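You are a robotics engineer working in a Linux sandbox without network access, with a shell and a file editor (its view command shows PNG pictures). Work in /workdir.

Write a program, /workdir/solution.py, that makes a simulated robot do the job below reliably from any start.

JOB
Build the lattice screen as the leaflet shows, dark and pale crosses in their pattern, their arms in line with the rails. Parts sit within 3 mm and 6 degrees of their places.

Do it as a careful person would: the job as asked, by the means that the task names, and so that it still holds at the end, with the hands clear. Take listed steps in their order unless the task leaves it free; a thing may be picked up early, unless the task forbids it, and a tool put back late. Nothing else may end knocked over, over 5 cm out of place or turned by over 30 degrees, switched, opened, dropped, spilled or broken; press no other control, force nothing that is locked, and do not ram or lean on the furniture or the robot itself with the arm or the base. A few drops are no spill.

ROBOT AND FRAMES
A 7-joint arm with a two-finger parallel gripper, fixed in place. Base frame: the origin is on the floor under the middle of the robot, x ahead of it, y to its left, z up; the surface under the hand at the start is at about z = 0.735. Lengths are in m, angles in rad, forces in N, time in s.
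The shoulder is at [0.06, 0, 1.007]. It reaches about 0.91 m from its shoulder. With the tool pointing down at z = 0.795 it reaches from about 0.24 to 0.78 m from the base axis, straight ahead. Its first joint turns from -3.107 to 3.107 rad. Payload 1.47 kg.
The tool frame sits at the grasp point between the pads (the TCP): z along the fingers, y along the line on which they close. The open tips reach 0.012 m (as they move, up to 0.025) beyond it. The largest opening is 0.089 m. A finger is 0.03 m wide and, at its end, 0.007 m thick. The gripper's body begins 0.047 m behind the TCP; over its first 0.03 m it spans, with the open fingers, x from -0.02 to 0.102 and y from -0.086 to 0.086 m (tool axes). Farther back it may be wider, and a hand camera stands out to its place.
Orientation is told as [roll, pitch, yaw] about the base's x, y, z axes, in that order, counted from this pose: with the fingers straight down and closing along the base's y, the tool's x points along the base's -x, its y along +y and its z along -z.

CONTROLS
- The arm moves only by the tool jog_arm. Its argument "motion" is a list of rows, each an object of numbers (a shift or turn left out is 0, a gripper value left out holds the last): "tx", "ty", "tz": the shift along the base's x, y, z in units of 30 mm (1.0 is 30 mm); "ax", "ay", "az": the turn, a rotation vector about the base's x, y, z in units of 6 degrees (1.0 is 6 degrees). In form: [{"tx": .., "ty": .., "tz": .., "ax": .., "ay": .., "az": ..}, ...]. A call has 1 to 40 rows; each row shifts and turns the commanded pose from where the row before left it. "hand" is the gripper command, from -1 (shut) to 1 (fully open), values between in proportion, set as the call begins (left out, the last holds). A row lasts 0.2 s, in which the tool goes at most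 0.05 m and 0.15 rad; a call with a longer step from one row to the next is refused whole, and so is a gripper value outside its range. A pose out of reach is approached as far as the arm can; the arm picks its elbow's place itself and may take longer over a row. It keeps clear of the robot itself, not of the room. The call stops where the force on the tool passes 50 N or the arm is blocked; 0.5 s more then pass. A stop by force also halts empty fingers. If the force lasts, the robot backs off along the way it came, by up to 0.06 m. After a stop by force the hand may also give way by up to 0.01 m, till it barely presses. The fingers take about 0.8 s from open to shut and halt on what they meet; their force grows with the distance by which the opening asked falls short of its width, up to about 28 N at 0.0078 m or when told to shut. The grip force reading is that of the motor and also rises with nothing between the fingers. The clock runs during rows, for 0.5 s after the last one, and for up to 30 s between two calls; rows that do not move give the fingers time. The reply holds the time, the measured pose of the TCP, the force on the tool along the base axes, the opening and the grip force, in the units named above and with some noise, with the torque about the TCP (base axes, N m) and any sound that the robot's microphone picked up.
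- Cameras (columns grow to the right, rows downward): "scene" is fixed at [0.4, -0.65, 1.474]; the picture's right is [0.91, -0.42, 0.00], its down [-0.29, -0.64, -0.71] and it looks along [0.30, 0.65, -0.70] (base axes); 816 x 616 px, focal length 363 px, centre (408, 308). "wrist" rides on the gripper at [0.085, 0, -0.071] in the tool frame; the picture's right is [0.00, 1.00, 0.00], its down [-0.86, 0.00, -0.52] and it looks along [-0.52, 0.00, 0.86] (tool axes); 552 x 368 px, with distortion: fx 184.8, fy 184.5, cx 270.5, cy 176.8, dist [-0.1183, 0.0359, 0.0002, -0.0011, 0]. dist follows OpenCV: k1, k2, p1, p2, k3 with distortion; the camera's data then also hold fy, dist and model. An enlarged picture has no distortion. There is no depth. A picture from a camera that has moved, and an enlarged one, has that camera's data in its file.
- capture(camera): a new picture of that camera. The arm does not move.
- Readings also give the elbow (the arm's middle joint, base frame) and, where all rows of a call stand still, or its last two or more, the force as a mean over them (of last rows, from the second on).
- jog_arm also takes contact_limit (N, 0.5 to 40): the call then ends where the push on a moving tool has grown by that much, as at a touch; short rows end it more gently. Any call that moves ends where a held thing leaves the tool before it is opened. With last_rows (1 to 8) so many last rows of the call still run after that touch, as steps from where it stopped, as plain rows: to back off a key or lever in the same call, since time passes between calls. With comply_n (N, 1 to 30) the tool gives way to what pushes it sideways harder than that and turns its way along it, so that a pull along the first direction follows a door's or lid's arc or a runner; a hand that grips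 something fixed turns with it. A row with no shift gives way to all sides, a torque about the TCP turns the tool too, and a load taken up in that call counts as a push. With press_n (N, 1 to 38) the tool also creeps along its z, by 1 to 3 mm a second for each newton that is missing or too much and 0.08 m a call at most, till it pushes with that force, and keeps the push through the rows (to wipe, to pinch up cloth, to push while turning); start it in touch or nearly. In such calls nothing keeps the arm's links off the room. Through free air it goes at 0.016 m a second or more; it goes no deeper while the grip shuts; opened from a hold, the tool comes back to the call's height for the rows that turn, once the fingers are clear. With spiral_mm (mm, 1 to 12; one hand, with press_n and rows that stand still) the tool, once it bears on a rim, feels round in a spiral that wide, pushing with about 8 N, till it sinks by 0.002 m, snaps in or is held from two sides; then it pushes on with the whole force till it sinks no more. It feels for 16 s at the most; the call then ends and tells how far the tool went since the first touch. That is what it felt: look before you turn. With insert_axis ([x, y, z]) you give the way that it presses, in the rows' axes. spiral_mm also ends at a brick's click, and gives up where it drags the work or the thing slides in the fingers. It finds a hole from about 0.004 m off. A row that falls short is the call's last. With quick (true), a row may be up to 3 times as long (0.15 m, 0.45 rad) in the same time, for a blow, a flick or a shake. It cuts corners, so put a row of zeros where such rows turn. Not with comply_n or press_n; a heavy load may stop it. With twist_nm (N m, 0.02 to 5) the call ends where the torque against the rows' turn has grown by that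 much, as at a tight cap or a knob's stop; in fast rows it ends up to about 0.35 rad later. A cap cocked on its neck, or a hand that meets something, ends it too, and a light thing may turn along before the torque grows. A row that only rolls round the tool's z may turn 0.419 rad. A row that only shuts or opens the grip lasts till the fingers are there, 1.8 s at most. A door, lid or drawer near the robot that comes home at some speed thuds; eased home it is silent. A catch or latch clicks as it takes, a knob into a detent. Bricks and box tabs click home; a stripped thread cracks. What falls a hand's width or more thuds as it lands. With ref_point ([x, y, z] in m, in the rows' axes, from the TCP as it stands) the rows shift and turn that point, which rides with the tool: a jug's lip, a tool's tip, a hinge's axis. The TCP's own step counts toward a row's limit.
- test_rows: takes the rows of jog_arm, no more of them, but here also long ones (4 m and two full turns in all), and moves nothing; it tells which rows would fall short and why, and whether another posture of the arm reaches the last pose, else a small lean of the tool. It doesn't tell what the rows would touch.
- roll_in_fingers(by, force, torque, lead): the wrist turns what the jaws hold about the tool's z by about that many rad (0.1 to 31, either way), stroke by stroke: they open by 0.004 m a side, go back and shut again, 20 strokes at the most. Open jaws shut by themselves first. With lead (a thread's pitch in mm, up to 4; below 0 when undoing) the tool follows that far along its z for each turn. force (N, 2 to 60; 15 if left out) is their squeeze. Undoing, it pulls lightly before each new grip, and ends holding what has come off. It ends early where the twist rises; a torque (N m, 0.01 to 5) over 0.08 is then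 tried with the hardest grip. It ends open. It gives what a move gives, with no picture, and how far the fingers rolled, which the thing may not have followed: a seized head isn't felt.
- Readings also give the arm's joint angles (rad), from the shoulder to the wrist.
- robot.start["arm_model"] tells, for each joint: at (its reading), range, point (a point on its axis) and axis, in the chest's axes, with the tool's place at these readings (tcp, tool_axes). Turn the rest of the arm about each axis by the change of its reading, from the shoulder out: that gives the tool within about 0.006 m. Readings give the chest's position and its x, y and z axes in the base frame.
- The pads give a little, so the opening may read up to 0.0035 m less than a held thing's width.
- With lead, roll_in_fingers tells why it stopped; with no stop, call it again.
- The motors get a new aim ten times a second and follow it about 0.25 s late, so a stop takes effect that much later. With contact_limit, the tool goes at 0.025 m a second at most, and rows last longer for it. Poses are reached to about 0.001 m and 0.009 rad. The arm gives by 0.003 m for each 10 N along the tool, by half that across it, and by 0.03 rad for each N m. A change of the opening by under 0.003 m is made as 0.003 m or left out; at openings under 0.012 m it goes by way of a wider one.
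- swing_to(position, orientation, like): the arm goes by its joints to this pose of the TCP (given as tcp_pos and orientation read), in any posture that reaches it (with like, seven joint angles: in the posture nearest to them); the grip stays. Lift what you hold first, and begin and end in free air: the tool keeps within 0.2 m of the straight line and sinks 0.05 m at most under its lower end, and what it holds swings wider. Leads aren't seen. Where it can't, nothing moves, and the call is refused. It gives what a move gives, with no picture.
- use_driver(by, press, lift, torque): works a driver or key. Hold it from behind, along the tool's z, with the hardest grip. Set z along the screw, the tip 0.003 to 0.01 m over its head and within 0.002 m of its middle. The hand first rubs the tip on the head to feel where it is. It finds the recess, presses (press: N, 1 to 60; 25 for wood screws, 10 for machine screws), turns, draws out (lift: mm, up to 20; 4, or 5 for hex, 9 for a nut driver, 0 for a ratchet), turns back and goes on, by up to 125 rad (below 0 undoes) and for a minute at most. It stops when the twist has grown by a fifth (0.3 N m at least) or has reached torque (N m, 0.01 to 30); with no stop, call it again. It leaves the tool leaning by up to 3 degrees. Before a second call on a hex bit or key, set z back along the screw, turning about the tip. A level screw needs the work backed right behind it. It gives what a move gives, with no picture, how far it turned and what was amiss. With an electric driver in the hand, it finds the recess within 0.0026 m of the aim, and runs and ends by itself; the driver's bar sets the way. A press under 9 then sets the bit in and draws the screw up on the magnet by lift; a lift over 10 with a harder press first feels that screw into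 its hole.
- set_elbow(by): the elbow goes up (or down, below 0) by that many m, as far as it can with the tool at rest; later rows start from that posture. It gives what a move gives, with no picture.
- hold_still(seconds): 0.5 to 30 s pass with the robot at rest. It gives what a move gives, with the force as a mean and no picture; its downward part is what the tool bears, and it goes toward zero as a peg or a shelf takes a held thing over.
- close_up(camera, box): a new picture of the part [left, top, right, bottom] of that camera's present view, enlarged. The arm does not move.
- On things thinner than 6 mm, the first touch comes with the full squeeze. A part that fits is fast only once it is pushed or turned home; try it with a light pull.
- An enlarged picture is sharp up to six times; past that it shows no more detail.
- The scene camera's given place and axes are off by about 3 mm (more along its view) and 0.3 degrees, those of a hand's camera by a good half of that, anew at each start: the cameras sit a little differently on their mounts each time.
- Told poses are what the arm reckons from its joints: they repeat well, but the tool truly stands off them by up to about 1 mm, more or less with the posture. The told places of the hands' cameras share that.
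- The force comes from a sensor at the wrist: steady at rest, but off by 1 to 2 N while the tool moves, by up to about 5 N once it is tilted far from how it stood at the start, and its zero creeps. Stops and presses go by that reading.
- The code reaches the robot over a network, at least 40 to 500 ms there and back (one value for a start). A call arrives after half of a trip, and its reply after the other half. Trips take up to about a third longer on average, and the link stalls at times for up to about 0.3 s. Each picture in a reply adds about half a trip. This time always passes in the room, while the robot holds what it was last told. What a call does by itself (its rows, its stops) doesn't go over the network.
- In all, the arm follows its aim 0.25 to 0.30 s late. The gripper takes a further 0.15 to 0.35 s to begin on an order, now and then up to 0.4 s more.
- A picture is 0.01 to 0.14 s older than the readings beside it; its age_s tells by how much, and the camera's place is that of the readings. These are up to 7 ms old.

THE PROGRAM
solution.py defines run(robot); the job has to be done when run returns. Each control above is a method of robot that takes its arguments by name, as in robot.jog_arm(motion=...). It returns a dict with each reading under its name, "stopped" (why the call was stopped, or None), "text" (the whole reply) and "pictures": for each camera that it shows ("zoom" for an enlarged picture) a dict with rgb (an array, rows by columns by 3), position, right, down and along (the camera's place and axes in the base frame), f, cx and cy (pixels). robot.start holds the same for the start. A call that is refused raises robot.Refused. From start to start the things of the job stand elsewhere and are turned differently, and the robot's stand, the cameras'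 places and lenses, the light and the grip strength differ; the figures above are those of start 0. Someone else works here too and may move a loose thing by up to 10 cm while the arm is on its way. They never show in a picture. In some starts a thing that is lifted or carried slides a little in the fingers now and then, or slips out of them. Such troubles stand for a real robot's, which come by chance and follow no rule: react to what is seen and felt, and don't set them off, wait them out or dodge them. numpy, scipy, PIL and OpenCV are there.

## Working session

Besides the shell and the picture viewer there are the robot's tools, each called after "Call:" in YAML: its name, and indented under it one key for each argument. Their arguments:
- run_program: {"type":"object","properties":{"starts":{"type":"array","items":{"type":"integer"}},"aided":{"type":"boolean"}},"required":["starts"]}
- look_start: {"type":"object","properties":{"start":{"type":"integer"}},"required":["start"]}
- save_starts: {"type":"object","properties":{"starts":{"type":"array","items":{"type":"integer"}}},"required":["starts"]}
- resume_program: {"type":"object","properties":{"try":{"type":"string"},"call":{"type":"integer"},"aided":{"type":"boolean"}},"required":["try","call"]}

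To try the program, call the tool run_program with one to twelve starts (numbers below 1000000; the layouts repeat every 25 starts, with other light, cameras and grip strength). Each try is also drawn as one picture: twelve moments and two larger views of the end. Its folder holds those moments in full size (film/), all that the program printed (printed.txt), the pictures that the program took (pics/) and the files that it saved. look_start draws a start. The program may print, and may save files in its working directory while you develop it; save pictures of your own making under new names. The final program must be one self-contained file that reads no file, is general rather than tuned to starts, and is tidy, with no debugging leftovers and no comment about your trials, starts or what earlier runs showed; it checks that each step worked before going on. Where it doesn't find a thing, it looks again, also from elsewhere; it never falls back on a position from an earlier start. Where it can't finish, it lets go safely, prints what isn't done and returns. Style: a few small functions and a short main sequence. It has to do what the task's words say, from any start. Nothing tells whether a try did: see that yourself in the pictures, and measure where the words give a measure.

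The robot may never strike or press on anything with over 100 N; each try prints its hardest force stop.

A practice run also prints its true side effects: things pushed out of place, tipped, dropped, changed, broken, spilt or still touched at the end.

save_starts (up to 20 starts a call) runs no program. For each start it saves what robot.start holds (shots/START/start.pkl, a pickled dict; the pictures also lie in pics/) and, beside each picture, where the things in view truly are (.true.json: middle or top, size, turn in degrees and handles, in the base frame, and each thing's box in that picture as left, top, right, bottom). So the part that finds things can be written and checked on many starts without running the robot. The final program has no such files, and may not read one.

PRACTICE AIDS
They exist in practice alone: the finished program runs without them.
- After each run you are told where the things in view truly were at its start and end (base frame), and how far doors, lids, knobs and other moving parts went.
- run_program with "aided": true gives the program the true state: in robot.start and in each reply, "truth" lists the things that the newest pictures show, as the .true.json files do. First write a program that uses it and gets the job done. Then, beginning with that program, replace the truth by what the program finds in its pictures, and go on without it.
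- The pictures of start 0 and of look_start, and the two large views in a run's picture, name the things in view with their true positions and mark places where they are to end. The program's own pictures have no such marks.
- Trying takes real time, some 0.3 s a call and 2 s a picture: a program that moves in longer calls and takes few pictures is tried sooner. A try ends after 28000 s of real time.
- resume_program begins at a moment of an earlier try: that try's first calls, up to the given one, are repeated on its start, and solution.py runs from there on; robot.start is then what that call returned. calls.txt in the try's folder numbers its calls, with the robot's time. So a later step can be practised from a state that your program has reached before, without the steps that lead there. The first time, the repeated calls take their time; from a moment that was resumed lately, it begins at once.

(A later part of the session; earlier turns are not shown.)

```bash
cd /workdir; ls; wc -l src/*; cat build.sh
```

```text
a.txt
b.txt
build.sh
dbg0.png
dbg1.png
dbg10.png
dbg3.png
dbg6.png
edit.py
exp1.py
exp2.py
exp_lib.py
fin_sets.pkl
found0.pkl
found1.pkl
found10.pkl
found11.pkl
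found2.pkl
found3.pkl
found4.pkl
found5.pkl
found7.pkl
found8.pkl
found9.pkl
held.pkl
lay0.pkl
lay1.pkl
lay10.pkl
lay2.pkl
lay3.pkl
lay5.pkl
lay6.pkl
lay8.pkl
lay9.pkl
lib0.py
lib1.py
log.txt
m.png
m2.png
mont.py
pics
runs
shots
show_true.py
sim.py
sol_dev.py
solution.py
src
src_v1
src_v2
src_v3
start0
t1.py
t2.py
t8.py
t_c1.py
t_cal.py
t_cal2.py
t_cov.py
t_crest.py
t_dbg.py
t_e.py
t_far.py
t_fin.py
t_fin2.py
t_fin3.py
t_fin4.py
t_find.py
t_fit.py
t_hand.py
t_held.py
t_held2.py
t_held_set.py
t_insp.py
t_lc.py
t_mast.py
t_r10.py
t_r2.py
t_replay.py
t_s3.py
t_s3b.py
t_s5.py
t_s5b.py
t_scan.py
t_shape.py
t_star.py
t_star2.py
ut.py
  284 src/a_geometry.py
  242 src/b_vision.py
  144 src/c_arm.py
  156 src/d_find.py
  232 src/e_plan.py
  619 src/f_build.py
   35 src/z_dev.py
 1712 total
#!/bin/bash
cd /workdir; cat src/[a-z]_*.py > sol_dev.py
```

```bash
cd /workdir; cat src/f_build.py
```

```text
# ---------------------------------------------------------------- the job

PATTERN = ("dark pale pale dark", "pale dark dark pale", "dark pale pale dark")
# The fixed furnishings of the work mat, as they stand round the screen's foot.
FURNISHINGS = [("mat", pose((0, 0.0625, -0.025))),
               ("leaflet", pose((0, 0.14, -0.025), 60 * DEG * X) @ pose(0.15 * Y)),
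               ("long rack", pose((0.255, 0.075, -0.019))),
               *(("rack", pose((x, y, -0.019))) for x in (-0.24, 0.24) for y in (-0.085, -0.15))]
SEAT = {"cross": 26 * MM, "finial": 14 * MM, "crest": 16 * MM, "rail": 61 * MM}


@dataclass(eq=False)
class Slot:
    """A place in the screen, along the rail of the slot below, and the part that is in it."""
    kind: str
    below: "Slot" = None
    along: float = 0.0
    dark: bool = False
    part: Thing = None

    def __str__(self):
        return f"{'dark ' * self.dark}{self.kind}"

    @property
    def pose(self):
        rail = self.below.part.pose
        return levelled(rail, rail[:3, 0]) @ pose((self.along, 0, 9 * MM + SEAT[self.kind]))

    def takes(self, thing):
        return (thing.kind, thing.dark) == (self.kind, self.dark)

    def rests_on(self, other):
        """Whether the part in this slot has to come off before the one in the other can."""
        if not self.below:
            return False
        beneath = self.kind == "rail" and other.kind == "cross" and other.below is self.below
        return beneath or other is self.below or self.below.rests_on(other)

    def suits(self, thing, distance, angle):
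        """Whether the thing stands in this slot to within that distance and angle."""
        turns = itertools.product(alike(self.kind, thing.pose), turns_of(self.kind, self.pose))
        if self.kind == "finial":
            lean = np.arccos(min(thing.pose[:3, 2] @ self.pose[:3, 2], 1))
        else:
            lean = min(np.linalg.norm(difference(one, other)[1]) for one, other in turns)
        note("MISFIT", str(self), round(np.linalg.norm(thing.place - self.pose[:3, 3]) * 1000, 1), round(lean / DEG, 1), thing.place.round(4))
        return np.linalg.norm(thing.place - self.pose[:3, 3]) < distance and lean < angle


def leaflet_steps(foot):
    rail, slots = Slot("foot", part=foot), []
    for tier in PATTERN:
        slots += [Slot("cross", rail, x * MM, tone == "dark") for x, tone in zip(HOLES["rail"], tier.split())]
        rail = Slot("rail", rail)
        slots.append(rail)
    return slots + [Slot("crest", rail), Slot("finial", rail, -75 * MM), Slot("finial", rail, 75 * MM)]


def levelled(where, along):
    """The upright pose at this place whose x axis keeps its line and points the given way."""
    x = unit(where[:3, 0] * (1, 1, 0))
    x *= np.sign(x @ along)
    return frame(where[:3, 3], x, np.cross(Z, x), Z)


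def turns_of(kind, where, step=180):
    """The pose turned about its own z axis in all the ways that are as good."""
    return [where @ pose(turn=angle * DEG * Z) for angle in range(0, 360, 15 if kind == "finial" else step)]


class Builder:
    def __init__(self, robot):
        self.arm = Arm(robot)
        self.linkage = self.arm.linkage
        self.foot, self.furnishings, self.loose, self.slots = None, [], [], []
        self.held, self.in_hand, self.grasp = None, None, None
        self.table, self.pale_tone = TABLE + 0.1, None

    # ---- what is where

    @property
    def placed(self):
        return [slot.part for slot in self.slots if slot.part]

    @property
    def fixed(self):
        return self.furnishings + [self.foot] * bool(self.foot)

    @property
    def mat(self):
        return self.furnishings[0]

    def things(self, without=None):
        return [thing for thing in self.fixed + self.loose + self.placed if thing is not without]

    def relief(self, without=None, finished=False):
        return Relief(self.things(without) + (self.finished_screen() if finished else []), self.table)

    def finished_screen(self):
        slots = leaflet_steps(self.foot)
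        for slot in slots:
            slot.part = Thing(slot.kind, slot.pose)
        return [slot.part for slot in slots]

    def missing(self):
        """The open slots for which no part has been found."""
        spare, lacking = list(self.loose), []
        for slot in self.slots:
            part = slot.part or next(filter(slot.takes, spare), None)
            if not part:
                lacking.append(slot)
            elif part in spare:
                spare.remove(part)
        return lacking

    def in_range(self, point):
        """Whether a loose part could be at this point."""
        if self.slots:
            x, y, _ = apply(inverse(self.mat.pose), point)
            if y < -0.31 or (abs(x) < 0.19 and y > 0.11):
                return False
        return 0.2 < np.linalg.norm((point - self.linkage.shoulder)[:2]) < 0.95

    # ---- getting about

    def travel(self, goal, relief=None):
        """Takes the hand, with what it holds, clear of everything to the goal."""
        arm, relief = self.arm, relief or self.relief()
        body = hand_points(round(arm.gap / (2 * MM)) * 2 * MM)
        if self.held:
            body = np.vstack([body, apply(self.in_hand, self.held.shape.skin)])
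        detours = apply(self.foot.pose, [(x, y, 0) for x in (-0.24, 0, 0.24) for y in (-0.14, 0)]) if self.foot else []
        for _ in range(3):
            rows = route(self.linkage, relief, arm.aim, goal, body, detours, 0 if self.held else TABLE + 0.125)
            if rows is None:
                raise Mishap("there is no free way")
            for chunk in portions(rows, 16):
                if not arm.follow(chunk) and "robot's body" not in arm.reply["stopped"]:
                    raise Mishap(f"the arm was stopped: {arm.reply['stopped']}")
                on_course = near(arm.tool, chunk[-1], 10 * MM, 4 * DEG)
                arm.aim = arm.aim if on_course else arm.tool
                arm.straighten(lambda tools: relief.margin_at(tools, body).min() >= 8 * MM)
                if not on_course:
                    note("OFF COURSE")
                    break
            else:
                return arm.move(goal, rest=0)
        raise Mishap("the arm is held up on its way")

    def view_from(self, tools, relief):
        """Goes to the first of these tool poses that is in free air; tells whether there was one."""
        tools = np.array(tools)
        free = relief.admits(self.linkage, tools)[1] & (relief.margin_at(tools, hand_points(0.09)) > 0.02)
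        if free.any():
            self.travel(tools[free.argmax()], relief)
        return free.any()

    def polar(self, azimuth, radius, height, twist, lean=0):
        """A tool pose round the shoulder; without twist the camera looks toward the robot."""
        place = self.linkage.shoulder * (1, 1, 0) + (radius * np.cos(azimuth), radius * np.sin(azimuth), height)
        return pose(place, (azimuth - np.pi - twist) * Z) @ DOWN @ pose(turn=lean * Y)

    def get_ready(self):
        """Takes up a plain posture, high above the table."""
        x, y, _ = self.arm.tool[:3, 3] - self.linkage.shoulder
        self.arm.move(nudged(self.arm.tool, max(1.08 - self.arm.tool[2, 3], 0) * Z))
        self.arm.swing(self.polar(np.arctan2(y, x), 0.45, 1.08, -90 * DEG))

    def tour(self, round_):
        """Pictures of the whole table within reach; each round takes them from other places."""
        radius, twists = ((0.53, (-90, 90)), (0.45, (-135, 135)), (0.6, (-30, 30)))[round_ % 3]
        self.arm.grip(0.089)
        relief, views = self.relief(), []
        for twist, azimuths in zip(twists, (range(100, 0, -16), range(0, 101, 16))):
            for azimuth in azimuths:
                tools = [self.polar(azimuth * DEG, radius - inward, height, twist * DEG)
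                         for inward in (0, 0.06, 0.12) for height in (1.02, 1.06, 1.1)]
                if self.view_from(tools, relief):
                    views += [self.arm.picture(box) for box in ([15, 25, 292, 210], [250, 25, 527, 210])]
        return views

    def look_at(self, points, sights):
        """Pictures of the points, one for each (twist, lean) in degrees that the arm can take."""
        relief, middle, views = self.relief(), (points.min(axis=0) + points.max(axis=0)) / 2, []
        x, y, _ = middle - self.linkage.shoulder
        for twist, lean in sights:
            tool = self.polar(np.arctan2(y, x), 0, 0, twist * DEG, lean * DEG)
            camera = tool @ WRIST_CAMERA
            if self.view_from([nudged(tool, middle - camera[:3, 3] - distance * camera[:3, 2])
                               for distance in (0.22, 0.26, 0.3, 0.34, 0.38)], relief):
                if self.arm.gap < 0.08:
                    self.arm.grip(0.089)
                views.append(self.arm.picture_of(points))
        return views

    # ---- looking for things

    def find_foot(self, views):
        """Finds the screen's foot, and by looks at it from all sides how the camera sits."""
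        found = search(views, {"foot"}, self.in_range)
        note("feet", [(thing.place.round(3), round(thing.support, 2)) for thing in found])
        if not found:
            raise Mishap("the screen's foot is not to be seen")
        self.set_foot(found[0].pose)
        self.table += 0.1
        looks = self.look_at(self.foot.points, [(90, 0), (90, -30), (45, 25), (0, 0), (0, -20), (-45, 25),
                                                (-90, -30), (-90, 0)])
        where = calibrate([(SHAPES["foot"], self.foot.pose, looks)])[0]
        self.set_foot(calibrate([(SHAPES["foot"], settle("foot", where, looks).pose, looks)])[0])
        racks = [(thing.shape, thing.pose, best_views(views, thing.kind, thing.pose))
                 for thing in self.furnishings if thing.kind.endswith("rack")]
        views = looks + best_views(views, "rail", self.foot.pose)
        where = calibrate([(SHAPES["rail"], self.foot.pose, views), *racks])[0]
        note("foot", where.round(4), "mount", (np.concatenate(difference(np.eye(4), View.mount)) * 1000).round(2), fit(SHAPES["rail"], where, looks)[1])
        if fit(SHAPES["rail"], where, looks)[1] < SURE["rail"]:
            self.table, View.mount = TABLE + 0.1, np.eye(4)
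            raise Mishap("the screen's foot is not where it seemed to be")
        self.set_foot(where)
        self.slots = leaflet_steps(self.foot)
        return looks

    def set_foot(self, where):
        self.foot = Thing("foot", levelled(where, np.cross(where[:3, 3] - self.linkage.shoulder, Z)))
        self.table = self.foot.place[2] - 34 * MM
        if not self.slots:      # they stay where they are if the foot is moved later on
            self.furnishings = [Thing(kind, self.foot.pose @ place) for kind, place in FURNISHINGS]

    def take_stock(self, views):
        """Checks the known parts against these pictures, and looks for the missing ones in them."""
        for thing in list(self.loose):
            shown, thing.moves = best_views(views, thing.kind, thing.pose), min(thing.moves, 1)
            if shown and not self.refine(thing, shown, 3, 5):
                self.loose.remove(thing)
        for rests in (RESTS, RESTS + LEANS):
            kinds = {slot.kind for slot in self.missing()}
            found = search(views, kinds, self.in_range, self.things(without=self.mat), rests) if kinds else []
            tones = {thing: thing.tone(views) for thing in found if thing.kind == "cross"}
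            self.pale_tone = self.pale_tone or max(tones.values(), default=None)
            for thing in found:
                thing.dark = thing in tones and bool(tones[thing] < 0.52 * self.pale_tone)
                note("found", len(rests), thing.kind, thing.dark, thing.place.round(4), round(thing.support, 2), round(slant(thing.pose) / DEG), round(tones.get(thing, 0)))
                if any(slot.takes(thing) for slot in self.missing()):
                    self.loose.append(thing)
        self.ground()

    def ground(self):
        """Sets the parts that rest on the table or the mat to just that height."""
        for thing, level in itertools.product(self.loose, (self.table, self.mat.place[2])):
            sunk = level - thing.points[:, 2].min()
            if -1.5 * MM < sunk < 3 * MM:
                thing.pose = nudged(thing.pose, sunk * Z)

    def inspect(self):
        """Looks over the parts that were built in last, and opens the slots that are amiss."""
        latest = [slot for slot in self.slots if slot.part][-5:]
        if not latest:
            return
        views = self.look_at(np.vstack([slot.part.points for slot in latest]), [(140, -20), (-140, -20)])
        for slot in reversed(latest if views else []):
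            thing, borne = slot.part, [other for other in self.slots if other.part and other.rests_on(slot)]
            seen = self.refine(thing, views, 1, 3) or (
                not borne and self.refine(thing, self.look_at(thing.points, [(110, -10), (-110, -10), (90, 0)]), 1, 3))
            note("INSPECT", len(borne), seen)
            if (seen and not slot.suits(thing, 2.7 * MM, 5 * DEG)) or not (seen or borne):
                for opened in [slot, *borne]:
                    self.loose.append(opened.part)
                    opened.part = None

    def survey(self):
        """Finds out anew where everything is."""
        if not self.slots:
            self.get_ready()
        self.inspect()
        views = []
        for round_ in range(3):
            views += self.tour(round_)
            if not (round_ or self.placed):
                views += self.find_foot(views)
            self.take_stock(views)
            note("missing", [str(slot) for slot in self.missing()])
            if not self.missing():
                break
        note(dump(self))

    def refine(self, thing, views, shift, turn):
        """Corrects a thing's pose from close pictures; tells whether they show it there."""
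        if not views:
            return False
        others = [other for other in self.loose + self.placed + [self.held] if other and other is not thing
                  and np.linalg.norm(other.place - thing.place) < other.shape.size + 0.12]
        views = [view.behind(others) for view in views]
        kind = "rail" if thing is self.foot else thing.kind
        shape = SHAPES[kind]
        where, thing.support = match(kind, thing.pose, views, shift, turn)
        if thing.sureness < 1.4:
            rough, _ = climb(shape, thing.pose, views, 5 * MM, 8 * MM / shape.size)
            other, support = match(kind, rough, views, shift, turn)
            if support > thing.support + 0.05:
                where, thing.support = other, support
        note("refine", thing.kind, round(thing.support, 2), (difference(thing.pose, where)[0] / MM).round(1), (difference(thing.pose, where)[1] / DEG).round(1), show(views[-1], shape, where))
        if thing.sureness > 1:
            thing.pose = where
        return thing.sureness > 1

    @property
    def holding(self):
< truncated lines 309-346 >
...:      # the part tips as the fingers shut, and must not press on the screen then
            arm.glide(nudged(arm.aim, (9 if self.on_screen(thing) else -5) * MM * Z), MM, contact_limit=3)
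        arm.grip(0)
        self.loose.remove(thing)
        self.held, self.grasp, thing.moves = thing, way, thing.moves + 1
        self.in_hand = inverse(arm.tool) @ thing.pose @ way.tool @ inverse(way.hold)
        self.in_hand[1, 3] = inverse(way.hold)[1, 3]
        arm.move(nudged(arm.aim, 22 * MM * Z), pace=8 * MM)
        if not (thing.kind == "crest" and way.firm and self.on_screen(thing)):
            self.look_at_held()
        return True

    def press(self, tool):
        """Goes down till the held part bears; gives how high above this pose the tool then is."""
        if self.arm.glide(nudged(tool, -5 * MM * Z), 1.5 * MM, rest=0, contact_limit=4):
            self.arm.glide(self.arm.tool)
        note("lowered, high by", ((self.arm.tool - tool)[:3, 3] / MM).round(1))
        return self.arm.tool[2, 3] - tool[2, 3]

    def lower(self, goal, exact):
        """Lets the held part down on its goal; tells whether it got as far down, or exactly that far."""
        arm, tool = self.arm, goal @ inverse(self.in_hand)
        arm.move(nudged(tool, 14 * MM * Z), pace=6 * MM, rest=0)
        high = self.press(tool)
        if self.holding and 2.5 * MM < high < 10 * MM:
            # A peg has caught on the rim of its hole: shake it in.
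            t = np.linspace(0, 2 * np.pi, 25)
            arm.follow(nudged(tool, np.c_[np.sin(2 * t), np.sin(3 * t), high / MM - 0.5 - 0.4 * t] * MM),
                       contact_limit=12)
            high = self.press(tool)
        if self.holding and (abs(high) if exact else high) < 3.5 * MM:
            return True
        arm.move(nudged(arm.tool, max(HOVER - high, 5 * MM) * Z), pace=5 * MM)
        return False

    def put(self, goals, bearer=None):
        """Sets the held part on the best of the goals, which may ride on a bearer that is looked at first."""
        thing, bearer_pose = self.held, bearer.pose if bearer else None
        # The crest can't be made out against a rail of the same wood, so it waits beside it.
        waiting = HOVER * Z - 0.07 * self.foot.pose[:3, 1] * bool(bearer and thing.kind == "crest")
        for attempt in range(8):
            goal, in_hand = self.deliver(goals), self.in_hand
            self.travel(nudged(goal @ inverse(in_hand), waiting))
            view = self.look_at_held([apply(goal, lattice((-0.06, -0.02, -0.035), (0.06, 0.02, -0.025), 1))])
            if not near(in_hand, self.in_hand, 3 * MM, 4 * DEG):
                continue
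            unseen = bearer and thing.kind != "rail" and not self.refine(bearer, [view], 0.7, (0.1, 0.1, 0.3))
            if bearer:
                goal = bearer.pose @ inverse(bearer_pose) @ goal
            aside = 0.5 * MM * np.sqrt(attempt) * np.array([np.cos(2.4 * attempt), np.sin(2.4 * attempt), 0])
            if self.lower(nudged(goal, aside), exact=bool(bearer)):
                self.let_go(goal)
                if not self.refine(thing, [self.arm.picture_of(thing.points)], (1.5, 1.5, 1), 3):
                    raise Mishap(f"the {thing.kind} did not stay as it was put")
                return
            if unseen:
                break
        raise Mishap(f"the {thing.kind} does not go in")

    def let_go(self, where):
        thing, self.held = self.held, None
        thing.pose = where
        self.loose.append(thing)
        self.arm.grip(self.grasp.opening)
        self.arm.move(backed(self.arm.aim, RETREAT), pace=10 * MM)

    def rack_places(self, kind):
        """The poses in which the part stands in a rack."""
        holes = {"cross": HOLES, "finial": HOLES, "crest": {"long rack": [0]}}.get(kind, {})
        return [where for rack in self.fixed for x in holes.get(rack.kind, ()) for where in turns_of(
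            kind, rack.pose @ pose((x * MM, 0, 6 * MM + SEAT[kind])), 15 if kind == "cross" else 180)]

    def mat_places(self, kind, rest):
        """The poses in which the part rests like this on the mat, well inside its edge."""
        skin = apply(rest, SHAPES[kind].skin)
        spots = (pose((x, y, -skin[:, 2].min()), turn * DEG * Z) for x, y, turn in
                 grid(np.arange(-0.3, 0.31, 0.03), np.arange(-0.21, 0.06, 0.03), range(0, 360, 30)))
        return [self.mat.pose @ spot @ rest for spot in spots if apply(spot, skin)[:, 1].min() > -0.25]

    def free_places(self, thing, places, sunk=0):
        """(cost, pose) for those of the places that are free and out of the screen's way."""
        relief, goals = self.relief(without=thing, finished=True), []
        for where in places:
            points = apply(where, thing.shape.skin[::3])
            points[:, 2] = np.maximum(points[:, 2], points[:, 2].min() + sunk) + 7.5 * MM
            if relief.margin(points) >= 8 * MM:
                goals.append(((not sunk) + np.linalg.norm(where[:3, 3] - thing.place), where))
        return goals

    def handy(self, thing, goals, rest):
        """Those of the goals from which the part can be taken again, the awkward ones at a higher cost."""
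        relief = self.relief(without=thing, finished=True)
        poses, again = np.reshape([where for _, where in goals], (-1, 4, 4)), []
        for tool, opening in retakes(thing.kind, rest):
            margins = relief.margin_at(poses @ tool, hand_points(opening)[::3])
            again.append(workable(self.linkage, relief, poses @ tool, APPROACH)
                         + np.where(margins >= 4 * MM, crowding(margins), np.inf))
        return [(cost + more, where) for (cost, where), more in zip(goals, np.min(again, axis=0)) if more < np.inf]

    def parking(self, thing):
        """Goals where the part can wait the right way up."""
        goals = self.free_places(thing, self.rack_places(thing.kind), sunk=8.5 * MM)
        if thing.kind in ("rail", "crest"):
            goals += self.free_places(thing, self.mat_places(thing.kind, np.eye(4)))
        return self.handy(thing, goals, np.eye(4))

    def layovers(self, thing):
        """Goals on the way to upright for a part that can't be righted in one go."""
        if thing.kind == "rail":        # let go at a slant, it drops on its broad side
            anywhere = self.free_places(thing, self.mat_places("rail", np.eye(4)))
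            goals = self.parking(thing) + [(cost + 5, where) for cost, where in anywhere]
            return [(cost + drop / 5, where @ pose((7 + drop) * MM * Z, 45 * DEG * X))
                    for cost, where in goals for drop in (0, 5, 10)]
        if thing.kind == "crest":       # laid over an end of the top rail, it can be taken by its faces
            top, relief = self.slots[-1].below.part, self.relief(without=thing)
            ends = [top.pose @ pose(turn=side * 90 * DEG * Z) @ pose((0, -96 * MM, 16 * MM)) @ LYING
                    for side in (-1, 1) if top]
            return [(0, where) for end in ends if self.plan(Thing("crest", end), self.parking(thing), False, relief)
                    for where in turns_of("crest", end)]
        spin = np.arctan2(*thing.pose[2, :2])
        if thing.kind == "cross":       # it lies with its arms level, or with one of them touching
            level = np.pi * np.round(spin / np.pi)
            spin = level + np.clip(np.round((spin - level) / (15 * DEG)), -1, 1) * 15 * DEG
        rest = LYING @ pose(turn=spin * Z)
        goals = self.handy(thing, self.free_places(thing, self.mat_places(thing.kind, rest)), rest)
        return [(cost + 200 * drop, nudged(same, drop * Z))
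                for cost, where in goals for same in alike(thing.kind, where) for drop in (0, 5 * MM)]

    def pinned(self, thing):
        """Whether another part is in the way of lifting this one."""
        others = [other for other in self.loose + self.placed if other is not thing]
        return Relief(others, self.table).margin(thing.points + 14 * MM * Z) == 0

    def plan(self, thing, goals, firm, relief=None):
        """The best pickup that also serves one of the goals, as (cost, pose, grasp), or None."""
        relief, best, serving = relief or self.relief(without=thing), None, 0
        if not goals or thing.moves > 4 or self.pinned(thing):
            return None
        for cost, margin, where, way in itertools.islice(pickups(self.linkage, relief, thing, firm, goals), 120):
            if best and cost > best[0] - serving / 2:
                break
            cost += crowding(margin)
            goal = (not best or cost < best[0]) and delivery(self.linkage, relief, goals, way.hold, way)
            if goal and (not best or cost + goal[0] < best[0]):
                best, serving = (cost + goal[0], where, way), goal[0]
        return best

    def deliver(self, goals):
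        """The best goal for the part as it really lies in the fingers."""
        now = self.arm.tool @ self.in_hand
        goals = [(cost + 0.1 * np.linalg.norm(where[:3, :3] - now[:3, :3]), where) for cost, where in goals]
        really, planned = inverse(self.in_hand), self.grasp.hold
        for hold in [really] + [planned] * bool(near(self.in_hand, inverse(planned), 1.5 * MM, 5 * DEG)):
            goal = delivery(self.linkage, self.relief(), goals, hold, self.grasp)
            if goal:
                return goal[1]
        raise Mishap(f"the {self.held.kind} lies badly in the fingers")

    def carry(self, thing, goals, bearer=None):
        """Moves the part to one of the goals, firmly held if they are on a bearer; tells whether it can."""
        for _ in range(4):
            pickup = self.plan(thing, goals, firm=bool(bearer))
            note("CARRY" if not bearer else "", thing.kind, thing.place.round(3), len(goals), bool(pickup))
            if not pickup:
                return False
            if self.pick(thing, *pickup[1:]):
                self.put(goals, bearer)
                return True
        raise Mishap(f"the {thing.kind} looks different every time")

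    def park(self, thing):
        return self.carry(thing, self.parking(thing))

    def install(self, slot, parts):
        """Puts the handiest of the parts in the slot; tells whether one can be taken firmly enough."""
        goals = [(0, where) for where in turns_of(slot.kind, slot.pose)]
        plans = {thing: self.plan(thing, goals, firm=True) for thing in parts}
        thing = min(filter(plans.get, parts), default=None,
                    key=lambda thing: plans[thing][0] + 8 * min(self.distance_from_screen(thing), 0.18))
        if not (thing and self.carry(thing, goals, slot.below.part)):
            return False
        if slot.suits(thing, 2 * MM, 4 * DEG):
            self.loose.remove(thing)
            slot.part = thing
            if slot.kind == "rail":
                thing.pose = levelled(thing.pose, self.foot.pose[:3, 0])
        return True

    def distance_from_screen(self, thing):
        x, y, _ = apply(inverse(self.foot.pose), thing.place)
        return np.hypot(max(abs(x) - 0.1, 0), y)

    def on_screen(self, thing):
        x, y, z = apply(inverse(self.foot.pose), thing.points).T
        return ((abs(x) < 0.105) & (abs(y) < 0.02) & (z > 0)).any()

    def clear_site(self):
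        """Parks the parts that the rising screen would shut in."""
        later = Relief(self.fixed + self.finished_screen(), self.table)
        for thing in sorted(self.loose, key=self.distance_from_screen):
            distance, behind = self.distance_from_screen(thing), apply(inverse(self.foot.pose), thing.place)[1] > -0.03
            upright = slant(thing.pose) < 25 * DEG
            if thing.moves or upright and (distance > 0.15 or (thing.kind == "cross" and not behind)):
                continue
            ways = itertools.islice(pickups(self.linkage, later, thing, firm=upright), 8)
            roomy = any(margin >= 8 * MM or not upright for _, margin, _, _ in ways)
            if not roomy or (behind and distance < 0.13) or (not upright and distance < 0.2):
                self.park(thing)

    def fill(self, slot):
        """Does the next thing that is needed to get a part into this slot."""
        intruders = list(filter(self.on_screen, self.loose))
        if self.install(slot, list(filter(slot.takes, intruders or self.loose))):
            return
        parts = intruders or sorted(filter(slot.takes, self.loose), key=self.distance_from_screen)
        neighbours = [other for other in self.loose if not other.moves and other not in parts
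                      and any(np.linalg.norm(other.place - thing.place) < 0.15 for thing in parts)]
        if not (any(map(self.park, parts)) or any(self.carry(thing, self.layovers(thing)) for thing in parts)
                or any(map(self.park, neighbours))):
            raise Mishap(f"no {slot} can be taken")

    def open_slots(self):
        return [slot for slot in self.slots if not slot.part]

    def build(self):
        """Fills the slots in the leaflet's order, and looks each tier over before going on."""
        self.clear_site()
        while self.open_slots():
            slot = self.open_slots()[0]
            self.fill(slot)
            if slot.part and (slot.along > 0.05 or slot.kind == "rail" or not self.open_slots()):
                self.inspect()

    def set_down(self):
        """Lowers the held part till it touches, over a free spot of the mat if there is a way, and lets go."""
        arm, rest = self.arm, DOWN @ self.in_hand
        rest[:3, 3] = 0
        with suppress(Mishap):
            goals = self.free_places(self.held, self.mat_places(self.held.kind, rest))
            self.travel(self.deliver([(cost, nudged(where, HOVER * Z)) for cost, where in goals]) @ inverse(self.in_hand))
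        arm.glide(nudged(arm.aim, (TABLE - arm.aim[2, 3]) * Z), 3 * MM, contact_limit=3)
        self.let_go(arm.tool @ self.in_hand)

    def recover(self):
        """Gets the hand empty and clear of everything."""
        arm = self.arm
        if self.held:
            arm.glide(nudged(arm.tool, 10 * MM * Z), 4 * MM, rest=5)
        with suppress(Mishap):
            if self.holding:
                self.put(self.parking(self.held))
        with suppress(Mishap):
            if self.holding:
                self.set_down()
        self.held = None
        arm.glide(backed(arm.tool, 30 * MM), 8 * MM)
        arm.glide(nudged(arm.tool, 20 * MM * Z))


def run(robot):
    builder, setbacks = Builder(robot), []
    while setbacks.count(len(builder.placed)) < 4:
        try:
            builder.survey()
            note(experiment(builder))
            builder.build()
            print("The screen is built.")
            return
        except (Mishap, robot.Refused) as mishap:
            print("Looking again:", mishap)
            note("MISHAP", mishap)
            setbacks.append(len(builder.placed))
            builder.recover()
    print("Not done:", ", ".join(map(str, builder.open_slots())) or "the screen")
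```

```bash
cd /workdir; sed -n 305,350p src/f_build.py; cat src/e_plan.py; cat src/z_dev.py
```

```text
        return thing.sureness > 1

    @property
    def holding(self):
        return bool(self.held) and self.arm.gap > 4 * MM

    def look_at_held(self, also=()):
        """Measures how the part lies in the fingers; gives the picture."""
        tool, thing = self.arm.tool, self.held
        if not self.holding:
            raise Mishap(f"the {thing.kind} is not in the fingers")
        thing.pose = tool @ self.in_hand
        view = self.arm.picture_of(np.vstack([thing.points, *also]))
        where, thing.support = locate_held(thing, tool, view, self.grasp.firm)
        note(show(view, thing.shape, where))
        if thing.sureness > 0.7:
            thing.pose, self.in_hand = where, inverse(tool) @ where
        elif abs(self.arm.gap - self.grasp.width) > 3 * MM:
            raise Mishap(f"the {thing.kind} lies badly in the fingers")
        return view

    # ---- handling parts

    def pick(self, thing, where, way):
        """Takes the thing, unless a close look shows that this needs a new plan; tells which."""
        note("PICK", thing.kind, thing.dark, where[:3, 3].round(4), "firm", way.firm, "rolled", way.rolled, "cost", round(way.cost, 2), round(way.width, 4), way.opening, "slant", round(slant(where @ way.tool) / DEG))
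        arm, thing.pose, views = self.arm, where, []
        arm.grip(way.opening)
        self.travel(backed(where @ way.tool, APPROACH))
        for first in (True, False):
            views.append(arm.picture_of(thing.points))
            if not self.refine(thing, views, (2, 2, 0.6), 4):
                self.loose.remove(thing)
                raise Mishap(f"the {thing.kind} is not where it was")
            if first and not near(thing.pose, where, 2.5 * MM, 5 * DEG):
                return False
            if first:
                arm.move(backed(thing.pose @ way.tool, 35 * MM), rest=0)
            arm.glide(thing.pose @ way.tool, 5 * MM, contact_limit=6)
            if not near(arm.tool, thing.pose @ way.tool, 3 * MM, 3 * DEG):
                raise Mishap(f"the fingers met something at the {thing.kind}")
        if way.rolled:      # the part tips as the fingers shut, and must not press on the screen then
            arm.glide(nudged(arm.aim, (9 if self.on_screen(thing) else -5) * MM * Z), MM, contact_limit=3)
        arm.grip(0)
        self.loose.remove(thing)
        self.held, self.grasp, thing.moves = thing, way, thing.moves + 1


# ---------------------------------------------------------------- planning

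APPROACH, RETREAT, HOVER = 55 * MM, 45 * MM, 26 * MM


class Relief:
    """The height of all that stands on the table, swollen by a range of safety margins."""

    CELL, CORNER, CELLS = 2 * MM, -0.5, 800
    MARGINS = np.array([0, 2, 4, 8, 14, 22]) * MM
    LINK = 70 * MM

    def __init__(self, things, table):
        height = np.full((self.CELLS, self.CELLS), table, np.float32)
        for thing in things:
            points = thing.points
            np.maximum.at(height, self.cells(points), points[:, 2].astype(np.float32))
        layers = []
        for wider, margin in zip(np.diff(np.r_[self.MARGINS, self.LINK]), np.r_[self.MARGINS[1:], self.LINK]):
            width = 2 * round(wider / self.CELL) + 1
            height = cv2.dilate(height, cv2.getStructuringElement(cv2.MORPH_ELLIPSE, (width, width)))
            layers.append(height + np.float32(0.75 * margin))
        self.layers, self.for_links = np.dstack(layers[:-1]), layers[-1]

    def cells(self, points):
        cells = np.clip((points[..., :2] - self.CORNER) / self.CELL, 0, self.CELLS - 1).astype(int)
        return cells[..., 0], cells[..., 1]

    def margin(self, points):
        """For each set of points, the widest of the margins that it keeps."""
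        kept = (points[..., 2:] > self.layers[self.cells(points)]).all(axis=-2)
        return self.MARGINS[kept.sum(axis=-1)]

    def margin_at(self, poses, points):
        return self.margin(points @ poses[..., :3, :3].swapaxes(-1, -2) + poses[..., None, :3, 3])

    def admits(self, linkage, tools, wrist=2.7):
        """Joint angles for the tool poses, and whether the arm gets there with its links clear."""
        angles, reached = linkage.solve(tools)
        joints = linkage.forward(angles)[1]
        ends = np.stack([joints[:, 6], backed(tools, 0.26)[:, :3, 3], joints[:, 5], joints[:, 3]], axis=1)
        points = np.linspace(ends[:, :-1], ends[:, 1:], 12)
        clear = (points[..., 2] > self.for_links[self.cells(points)]).all(axis=(0, 2))
        return angles, reached & clear & (abs(angles[:, 6]) < wrist)


@dataclass
class Grasp:
    """A way to hold a part: the tool's pose in the part's frame before and after the fingers shut."""
    tool: np.ndarray
    hold: np.ndarray
    width: float
    opening: float
    cost: float
    firm: bool
    rolled: bool


def grasp(kind, width, touch, turn, lean, pitch, roll, depth, aside):
    """The fingers close on the point touch, depth from their tips and aside of their middle.

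    With lean they take a part that lies on its side. With roll they come at a slant to
    its faces, to reach farther, and the part tips as they shut. In mm and degrees.
    """
    tip = fingertip(width * MM) / MM
    base = pose(np.array(touch) * MM, turn * DEG * Z) @ pose(turn=lean * DEG * X) @ pose(turn=pitch * DEG * Y)
    tool, hold = (base @ pose(turn=angle * DEG * X) @ DOWN @ pose((aside * MM, 0, (depth - tip) * MM))
                  for angle in (roll, 0))
    x, y, z = apply(inverse(tool), SHAPES[kind].points).T / MM
    gripped, passed = y[(abs(x) < 15.5) & (z < tip + 0.5)], y[(abs(x) < 17) & (z < tip + 2)]
    if ((z < -43) & (x > -65)).any() or (not roll and np.ptp(gripped) > width + 0.3):
        return None
    middle = (gripped.min() + gripped.max()) / 2 if roll else 0
    opening = 2 * np.ceil(abs(passed - middle).max() + 6)
    central = not (touch[0] or aside or (kind == "cross" and turn % 180 + touch[2]))
    firm = central and not (lean or roll) and abs(pitch) <= 30 and depth >= 3
    cost = (abs(pitch) + 3 * abs(roll) + abs(touch[0]) / 3 + abs(aside) - 3 * depth + opening / 2) / 30
    return Grasp(tool @ pose(middle * MM * Y), hold, width * MM, opening * MM, cost + (not firm), firm, bool(roll))


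@functools.cache
def grasps(kind):
    """All the ways to hold a part of this kind."""
    middle, sides, around, none, lying = [(0, 0, 0)], (0, 180), range(0, 360, 15), [0], (-90, 90)
    pitches, steep = range(-45, 46, 15), range(-90, 91, 15)
    corners = [(9, 0), (4, 0), (6, 9), (6, -9), (4, 10), (4, -10), (3, 11.5), (3, -11.5)]
    # width, then the choices of touch, turn, lean, pitch, roll and (depth, aside)
    options = {
        "cross": [(20.3, middle, sides, none, pitches, none, [(9, 0)]),
                  (48, middle, (90, 270), none, steep, none, corners[:6]),
                  (68, middle, around, lying, none, none, corners[1:]),
                  (16, [(0, 0, 24.5)], around, none, steep, none, corners)],
        "finial": [(20, [(0, 0, 5.6)], around, none, range(-135, 136, 15), none, corners),
                   (44, middle, around, lying, none, none, corners[1:])],
        "rail": [(26, [(x, 0, 0) for x in (0, -40, 40, -75, 75)], sides, none, pitches, (0, -8, 8, -15, 15, -20, 20),
                  [(5, 0), (3, 0), (0, 0), (0, 8), (0, -8), (-2, 8), (-2, -8), (-4, 0)]),
                 (18, [(x, 0, 0) for x in (0, -50, 50)], sides, lying, (0, -15, 15), (0, -15, 15), [(-5, 0)])],
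        "crest": [(14, [(0, 0, 0), (-22, 0, -2), (22, 0, -2)], sides, none, pitches, range(-30, 31, 10),
                   [(12, 0), (7, 0)]),
                  (14, middle, sides, none, pitches, none, [(-11, 0)]),
                  (40, [(0, 0, 4)], sides, lying, pitches, none, [(4, 0), (0, 0), (-3, 0)])],
    }[kind]
    found = (grasp(kind, width, *choice[:-1], *choice[-1])
             for width, *choices in options for choice in itertools.product(*choices))
    return sorted(filter(None, found), key=lambda way: way.cost)


def retakes(kind, rest):
    """The best two ways to take a part that rests like this on a flat top, and to set it upright."""
    floor = apply(rest, SHAPES[kind].skin)[:, 2].min()
    way = next(way for way in grasps(kind) if max(way.hold[2, 2], (rest @ way.tool)[2, 2]) < -0.7
               and apply(rest @ way.tool, hand_points(way.opening))[:, 2].min() > floor + 3.5 * MM)
    return [(way.tool @ pose(turn=turn * Z), way.opening) for turn in (0, np.pi)]


def alike(kind, where):
    """The poses in which the part looks the same, as far as its grasps don't cover them."""
    return [where, where @ pose(turn=np.pi * X)] if kind in ("cross", "rail") else [where]


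def strain(tools, angles):
    """How awkward these tool poses are."""
    wrung = np.maximum(abs(angles[:, [4, 6]]) - (1.2, 2), 0).sum(axis=1)
    return slant(tools) + 2 * wrung + np.maximum(0.9 - angles[:, 3], 0) + np.maximum(0.4 - angles[:, 5], 0)


def crowding(margin):
    return np.interp(margin / MM, (2, 4, 8, 14), (1.2, 0.6, 0.2, 0))


def points_down(top_rows):
    """Whether a tool points down enough for its height, by the third rows of its poses."""
    return top_rows[..., 2] < np.where(top_rows[..., 3] < TABLE + 0.24, -0.45, 0.1)


def workable(linkage, relief, tools, back):
    """The strain of each tool pose; infinite if the arm can't take it or back off from it."""
    steep = np.flatnonzero(points_down(tools[:, 2]))
    costs = np.full(len(tools), np.inf)
    if len(steep):
        angles, admitted = relief.admits(linkage, tools[steep])
        admitted &= relief.admits(linkage, backed(tools[steep], back))[1]
        costs[steep[admitted]] = strain(tools[steep], angles)[admitted]
    return costs


def leeway(relief, tool, way):
    """The margin that the open hand keeps on its way to and from this pose; none if it can't shut there."""
    path = np.array([backed(tool, back * MM) for back in (0, 6, 12, 20, 30, 42)])
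    shuts = way.rolled or relief.margin_at(tool, hand_points(way.width)) > 0
    return shuts * relief.margin_at(path, hand_points(way.opening)).min()


def pickups(linkage, relief, thing, firm, goals=None):
    """Yields the ways to take the thing that might serve the goals: cost, margin, its pose and the grasp."""
    ends = np.array([where[2] for _, where in goals]) if goals else None
    options = [(where, way) for way in grasps(thing.kind) for where in alike(thing.kind, thing.pose)
               if (way.firm or not firm) and (not goals or points_down(ends @ way.hold).any())]
    tools = np.reshape([where @ way.tool for where, way in options], (-1, 4, 4))
    possible = np.flatnonzero((relief.margin_at(tools, hand_points(0.03)[::12]) > 0) | firm)
    costs = workable(linkage, relief, tools[possible], APPROACH) + [options[i][1].cost for i in possible]
    for cost, i in sorted(zip(costs, possible)):
        margin = cost < np.inf and leeway(relief, tools[i], options[i][1])
        if margin:
            yield cost, margin, *options[i]


def delivery(linkage, relief, goals, tool_in_part, way):
    """The best of the (cost, pose) goals for a part that is held like this, or None."""
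    tools = np.array([where for _, where in goals]) @ tool_in_part
    costs = workable(linkage, relief, tools, RETREAT) + [cost for cost, _ in goals]
    best = None
    for i in np.argsort(costs):
        if costs[i] == np.inf or (best and costs[i] > best[0]):
            break
        margin, above = leeway(relief, tools[i], way), nudged(tools[i], HOVER * Z)
        if margin > 0 and relief.admits(linkage, above[None])[1][0]:
            best = min(best or (np.inf,), (costs[i] + crowding(margin), goals[i][1]), key=lambda goal: goal[0])
    return best


def sweep(linkage, ends, corners, pace, turning):
    """Tool poses through the corners (x, y, z, share of the turn) between two sets of joint angles."""
    swing = abs(ends[1] - ends[0]) @ (0.5, 0.3, 0.3, 0.3, 0.5, 0.5, 1)
    steps = []
    for a, b in zip(corners, corners[1:]):
        count = int(np.ceil(max(np.linalg.norm(b[:3] - a[:3]) / pace, (b[3] - a[3]) * swing / turning)))
        steps += [*np.linspace(a, b, count + 1)[1:], b]
    steps = np.array(steps)
    tools = linkage.forward(ends[0] + steps[:, 3:] * (ends[1] - ends[0]))[0]
    tools[:, :3, 3] = steps[:, :3]
    return tools


def ways_between(start, goal, detours, cruise):
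    """Lists of corners from one place to another: short and low ones first, yet above cruise if they can be."""
    ways = {}
    for rise, lift, drop, detour in itertools.product((0, 15, 30, 50, 80, 120, 170, 230, 300), (0, 50, 500),
                                                      (0, 30, 500), [None, *itertools.product(detours, (0.5, 0, 1))]):
        height = min(start[2], goal[2]) + rise * MM
        first, last = (p + np.clip(height - p[2], 0, up * MM) * Z for p, up in ((start, lift), (goal, drop)))
        middle = [(*first, 0), *([(*detour[0][:2], height, detour[1])] if detour else []), (*last, 1)]
        corners = np.array([(*start, 0), *middle, (*goal, 1)])
        corners = corners[np.r_[True, np.abs(np.diff(corners, axis=0)).max(axis=1) > 1e-7]]
        length = np.linalg.norm(np.diff(corners[:, :3], axis=0), axis=1).sum()
        low = min(corner[2] for corner in middle) < cruise and np.linalg.norm((goal - start)[:2]) > 0.02
        ways[corners.tobytes()] = (length + 0.5 * corners[:, 2].max() + 0.01 * len(corners) + 0.5 * low, corners)
    return [corners for _, corners in sorted(ways.values(), key=lambda way: way[0])]


def route(linkage, relief, start, goal, body, detours, cruise):
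    """Rows of tool poses that take the body's points clear of everything to the goal, or None."""
    ends = linkage.solve(np.array([start, goal]))[0]
    margins = relief.margin_at(np.array([start, goal]), body)
    ways = ways_between(start[:3, 3], goal[:3, 3], detours, cruise)
    for wish, corners in itertools.product((22 * MM, 8 * MM), ways):
        tools = sweep(linkage, ends, corners, 8 * MM, 0.06)
        needs = [wish]
        for end, margin in zip((start, goal), margins):
            aside = np.linalg.norm(tools[:, :2, 3] - end[:2, 3], axis=1)
            turned = np.linalg.norm(tools[:, :3, :3] - end[:3, :3], axis=(1, 2))
            needs.append(margin + 0.3 * aside + 0.02 * turned)
        need = functools.reduce(np.minimum, needs)
        need = Relief.MARGINS[np.searchsorted(Relief.MARGINS, need + 1e-6) - 1]
        if all((relief.margin_at(tools[::skip], body) >= need[::skip]).all() for skip in (8, 1)):
            angles, admitted = relief.admits(linkage, tools, wrist=3)
            away = np.linalg.norm(tools[:, :3, 3] - start[:3, 3], axis=1) > 0.03
            if admitted[away].all() and (abs(np.diff(angles[:, 6])) < 1).all():
                return [*sweep(linkage, ends, corners, 30 * MM, 0.13)[:-1], goal]
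    return None


_LOG = None
_N = [0]
def note(*a):
    global _LOG
    import time
    if _LOG is None: _LOG = open('log.txt', 'w')
    with np.printoptions(suppress=True, linewidth=250):
        print(f"{time.process_time():.0f}", *(str(x).replace('\n', ' ').replace('np.float64','').replace('array','') for x in a), file=_LOG, flush=True)
def show(view, shape, where):
    _N[0] += 1
    im = np.clip(255 * (view.rgb / 255) ** 0.65, 0, 255).astype(np.uint8)
    e = shape.outline((inverse(where) @ view.camera)[:3, 3]); P = apply(where, e[:, :3])
    for p, ok in zip(view.project(P), view.sees(P)):
        if abs(p).max() < 5000: cv2.circle(im, tuple(np.round(p * 16).astype(int)), 9, (0, 255, 0) if ok else (255, 0, 0), -1, cv2.LINE_AA, 4)
    cv2.imwrite(f'fit{_N[0]:03d}.jpg', im[..., ::-1])
    return f'fit{_N[0]:03d}'
def dump(b):
    import pickle
    _N[0] += 1
    pickle.dump([(t.kind, t.pose, t.dark) for t in [b.foot] + b.loose], open(f'lay{_N[0]:03d}.pkl', 'wb'))
    return f'lay{_N[0]:03d}'
_TODO = [("crest", 35, 3), ("rail", 62, 22)]
def experiment(b):
    import os, resource
    if os.getcwd().endswith("start10") and _TODO:
        while _TODO:
            kind, roll, drop = _TODO.pop(0)
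            th = min((x for x in b.loose if x.kind == kind), key=b.distance_from_screen)
            goals = [(c, nudged(w, drop * MM * Z)) for c, w in b.free_places(th, b.mat_places(kind, pose(turn=roll * DEG * X))) if b.distance_from_screen(Thing(kind, w)) > 0.1]
            while not b.pick(th, *b.plan(th, goals, False)[1:]): pass
            g = b.deliver(goals); b.travel(nudged(g @ inverse(b.in_hand), HOVER * Z)); b.arm.glide(g @ inverse(b.in_hand), 3 * MM, contact_limit=4); b.let_go(g)
        raise Mishap("experiment")
    return f"{os.getcwd()} {resource.getrusage(0).ru_maxrss // 1000} MB"
```

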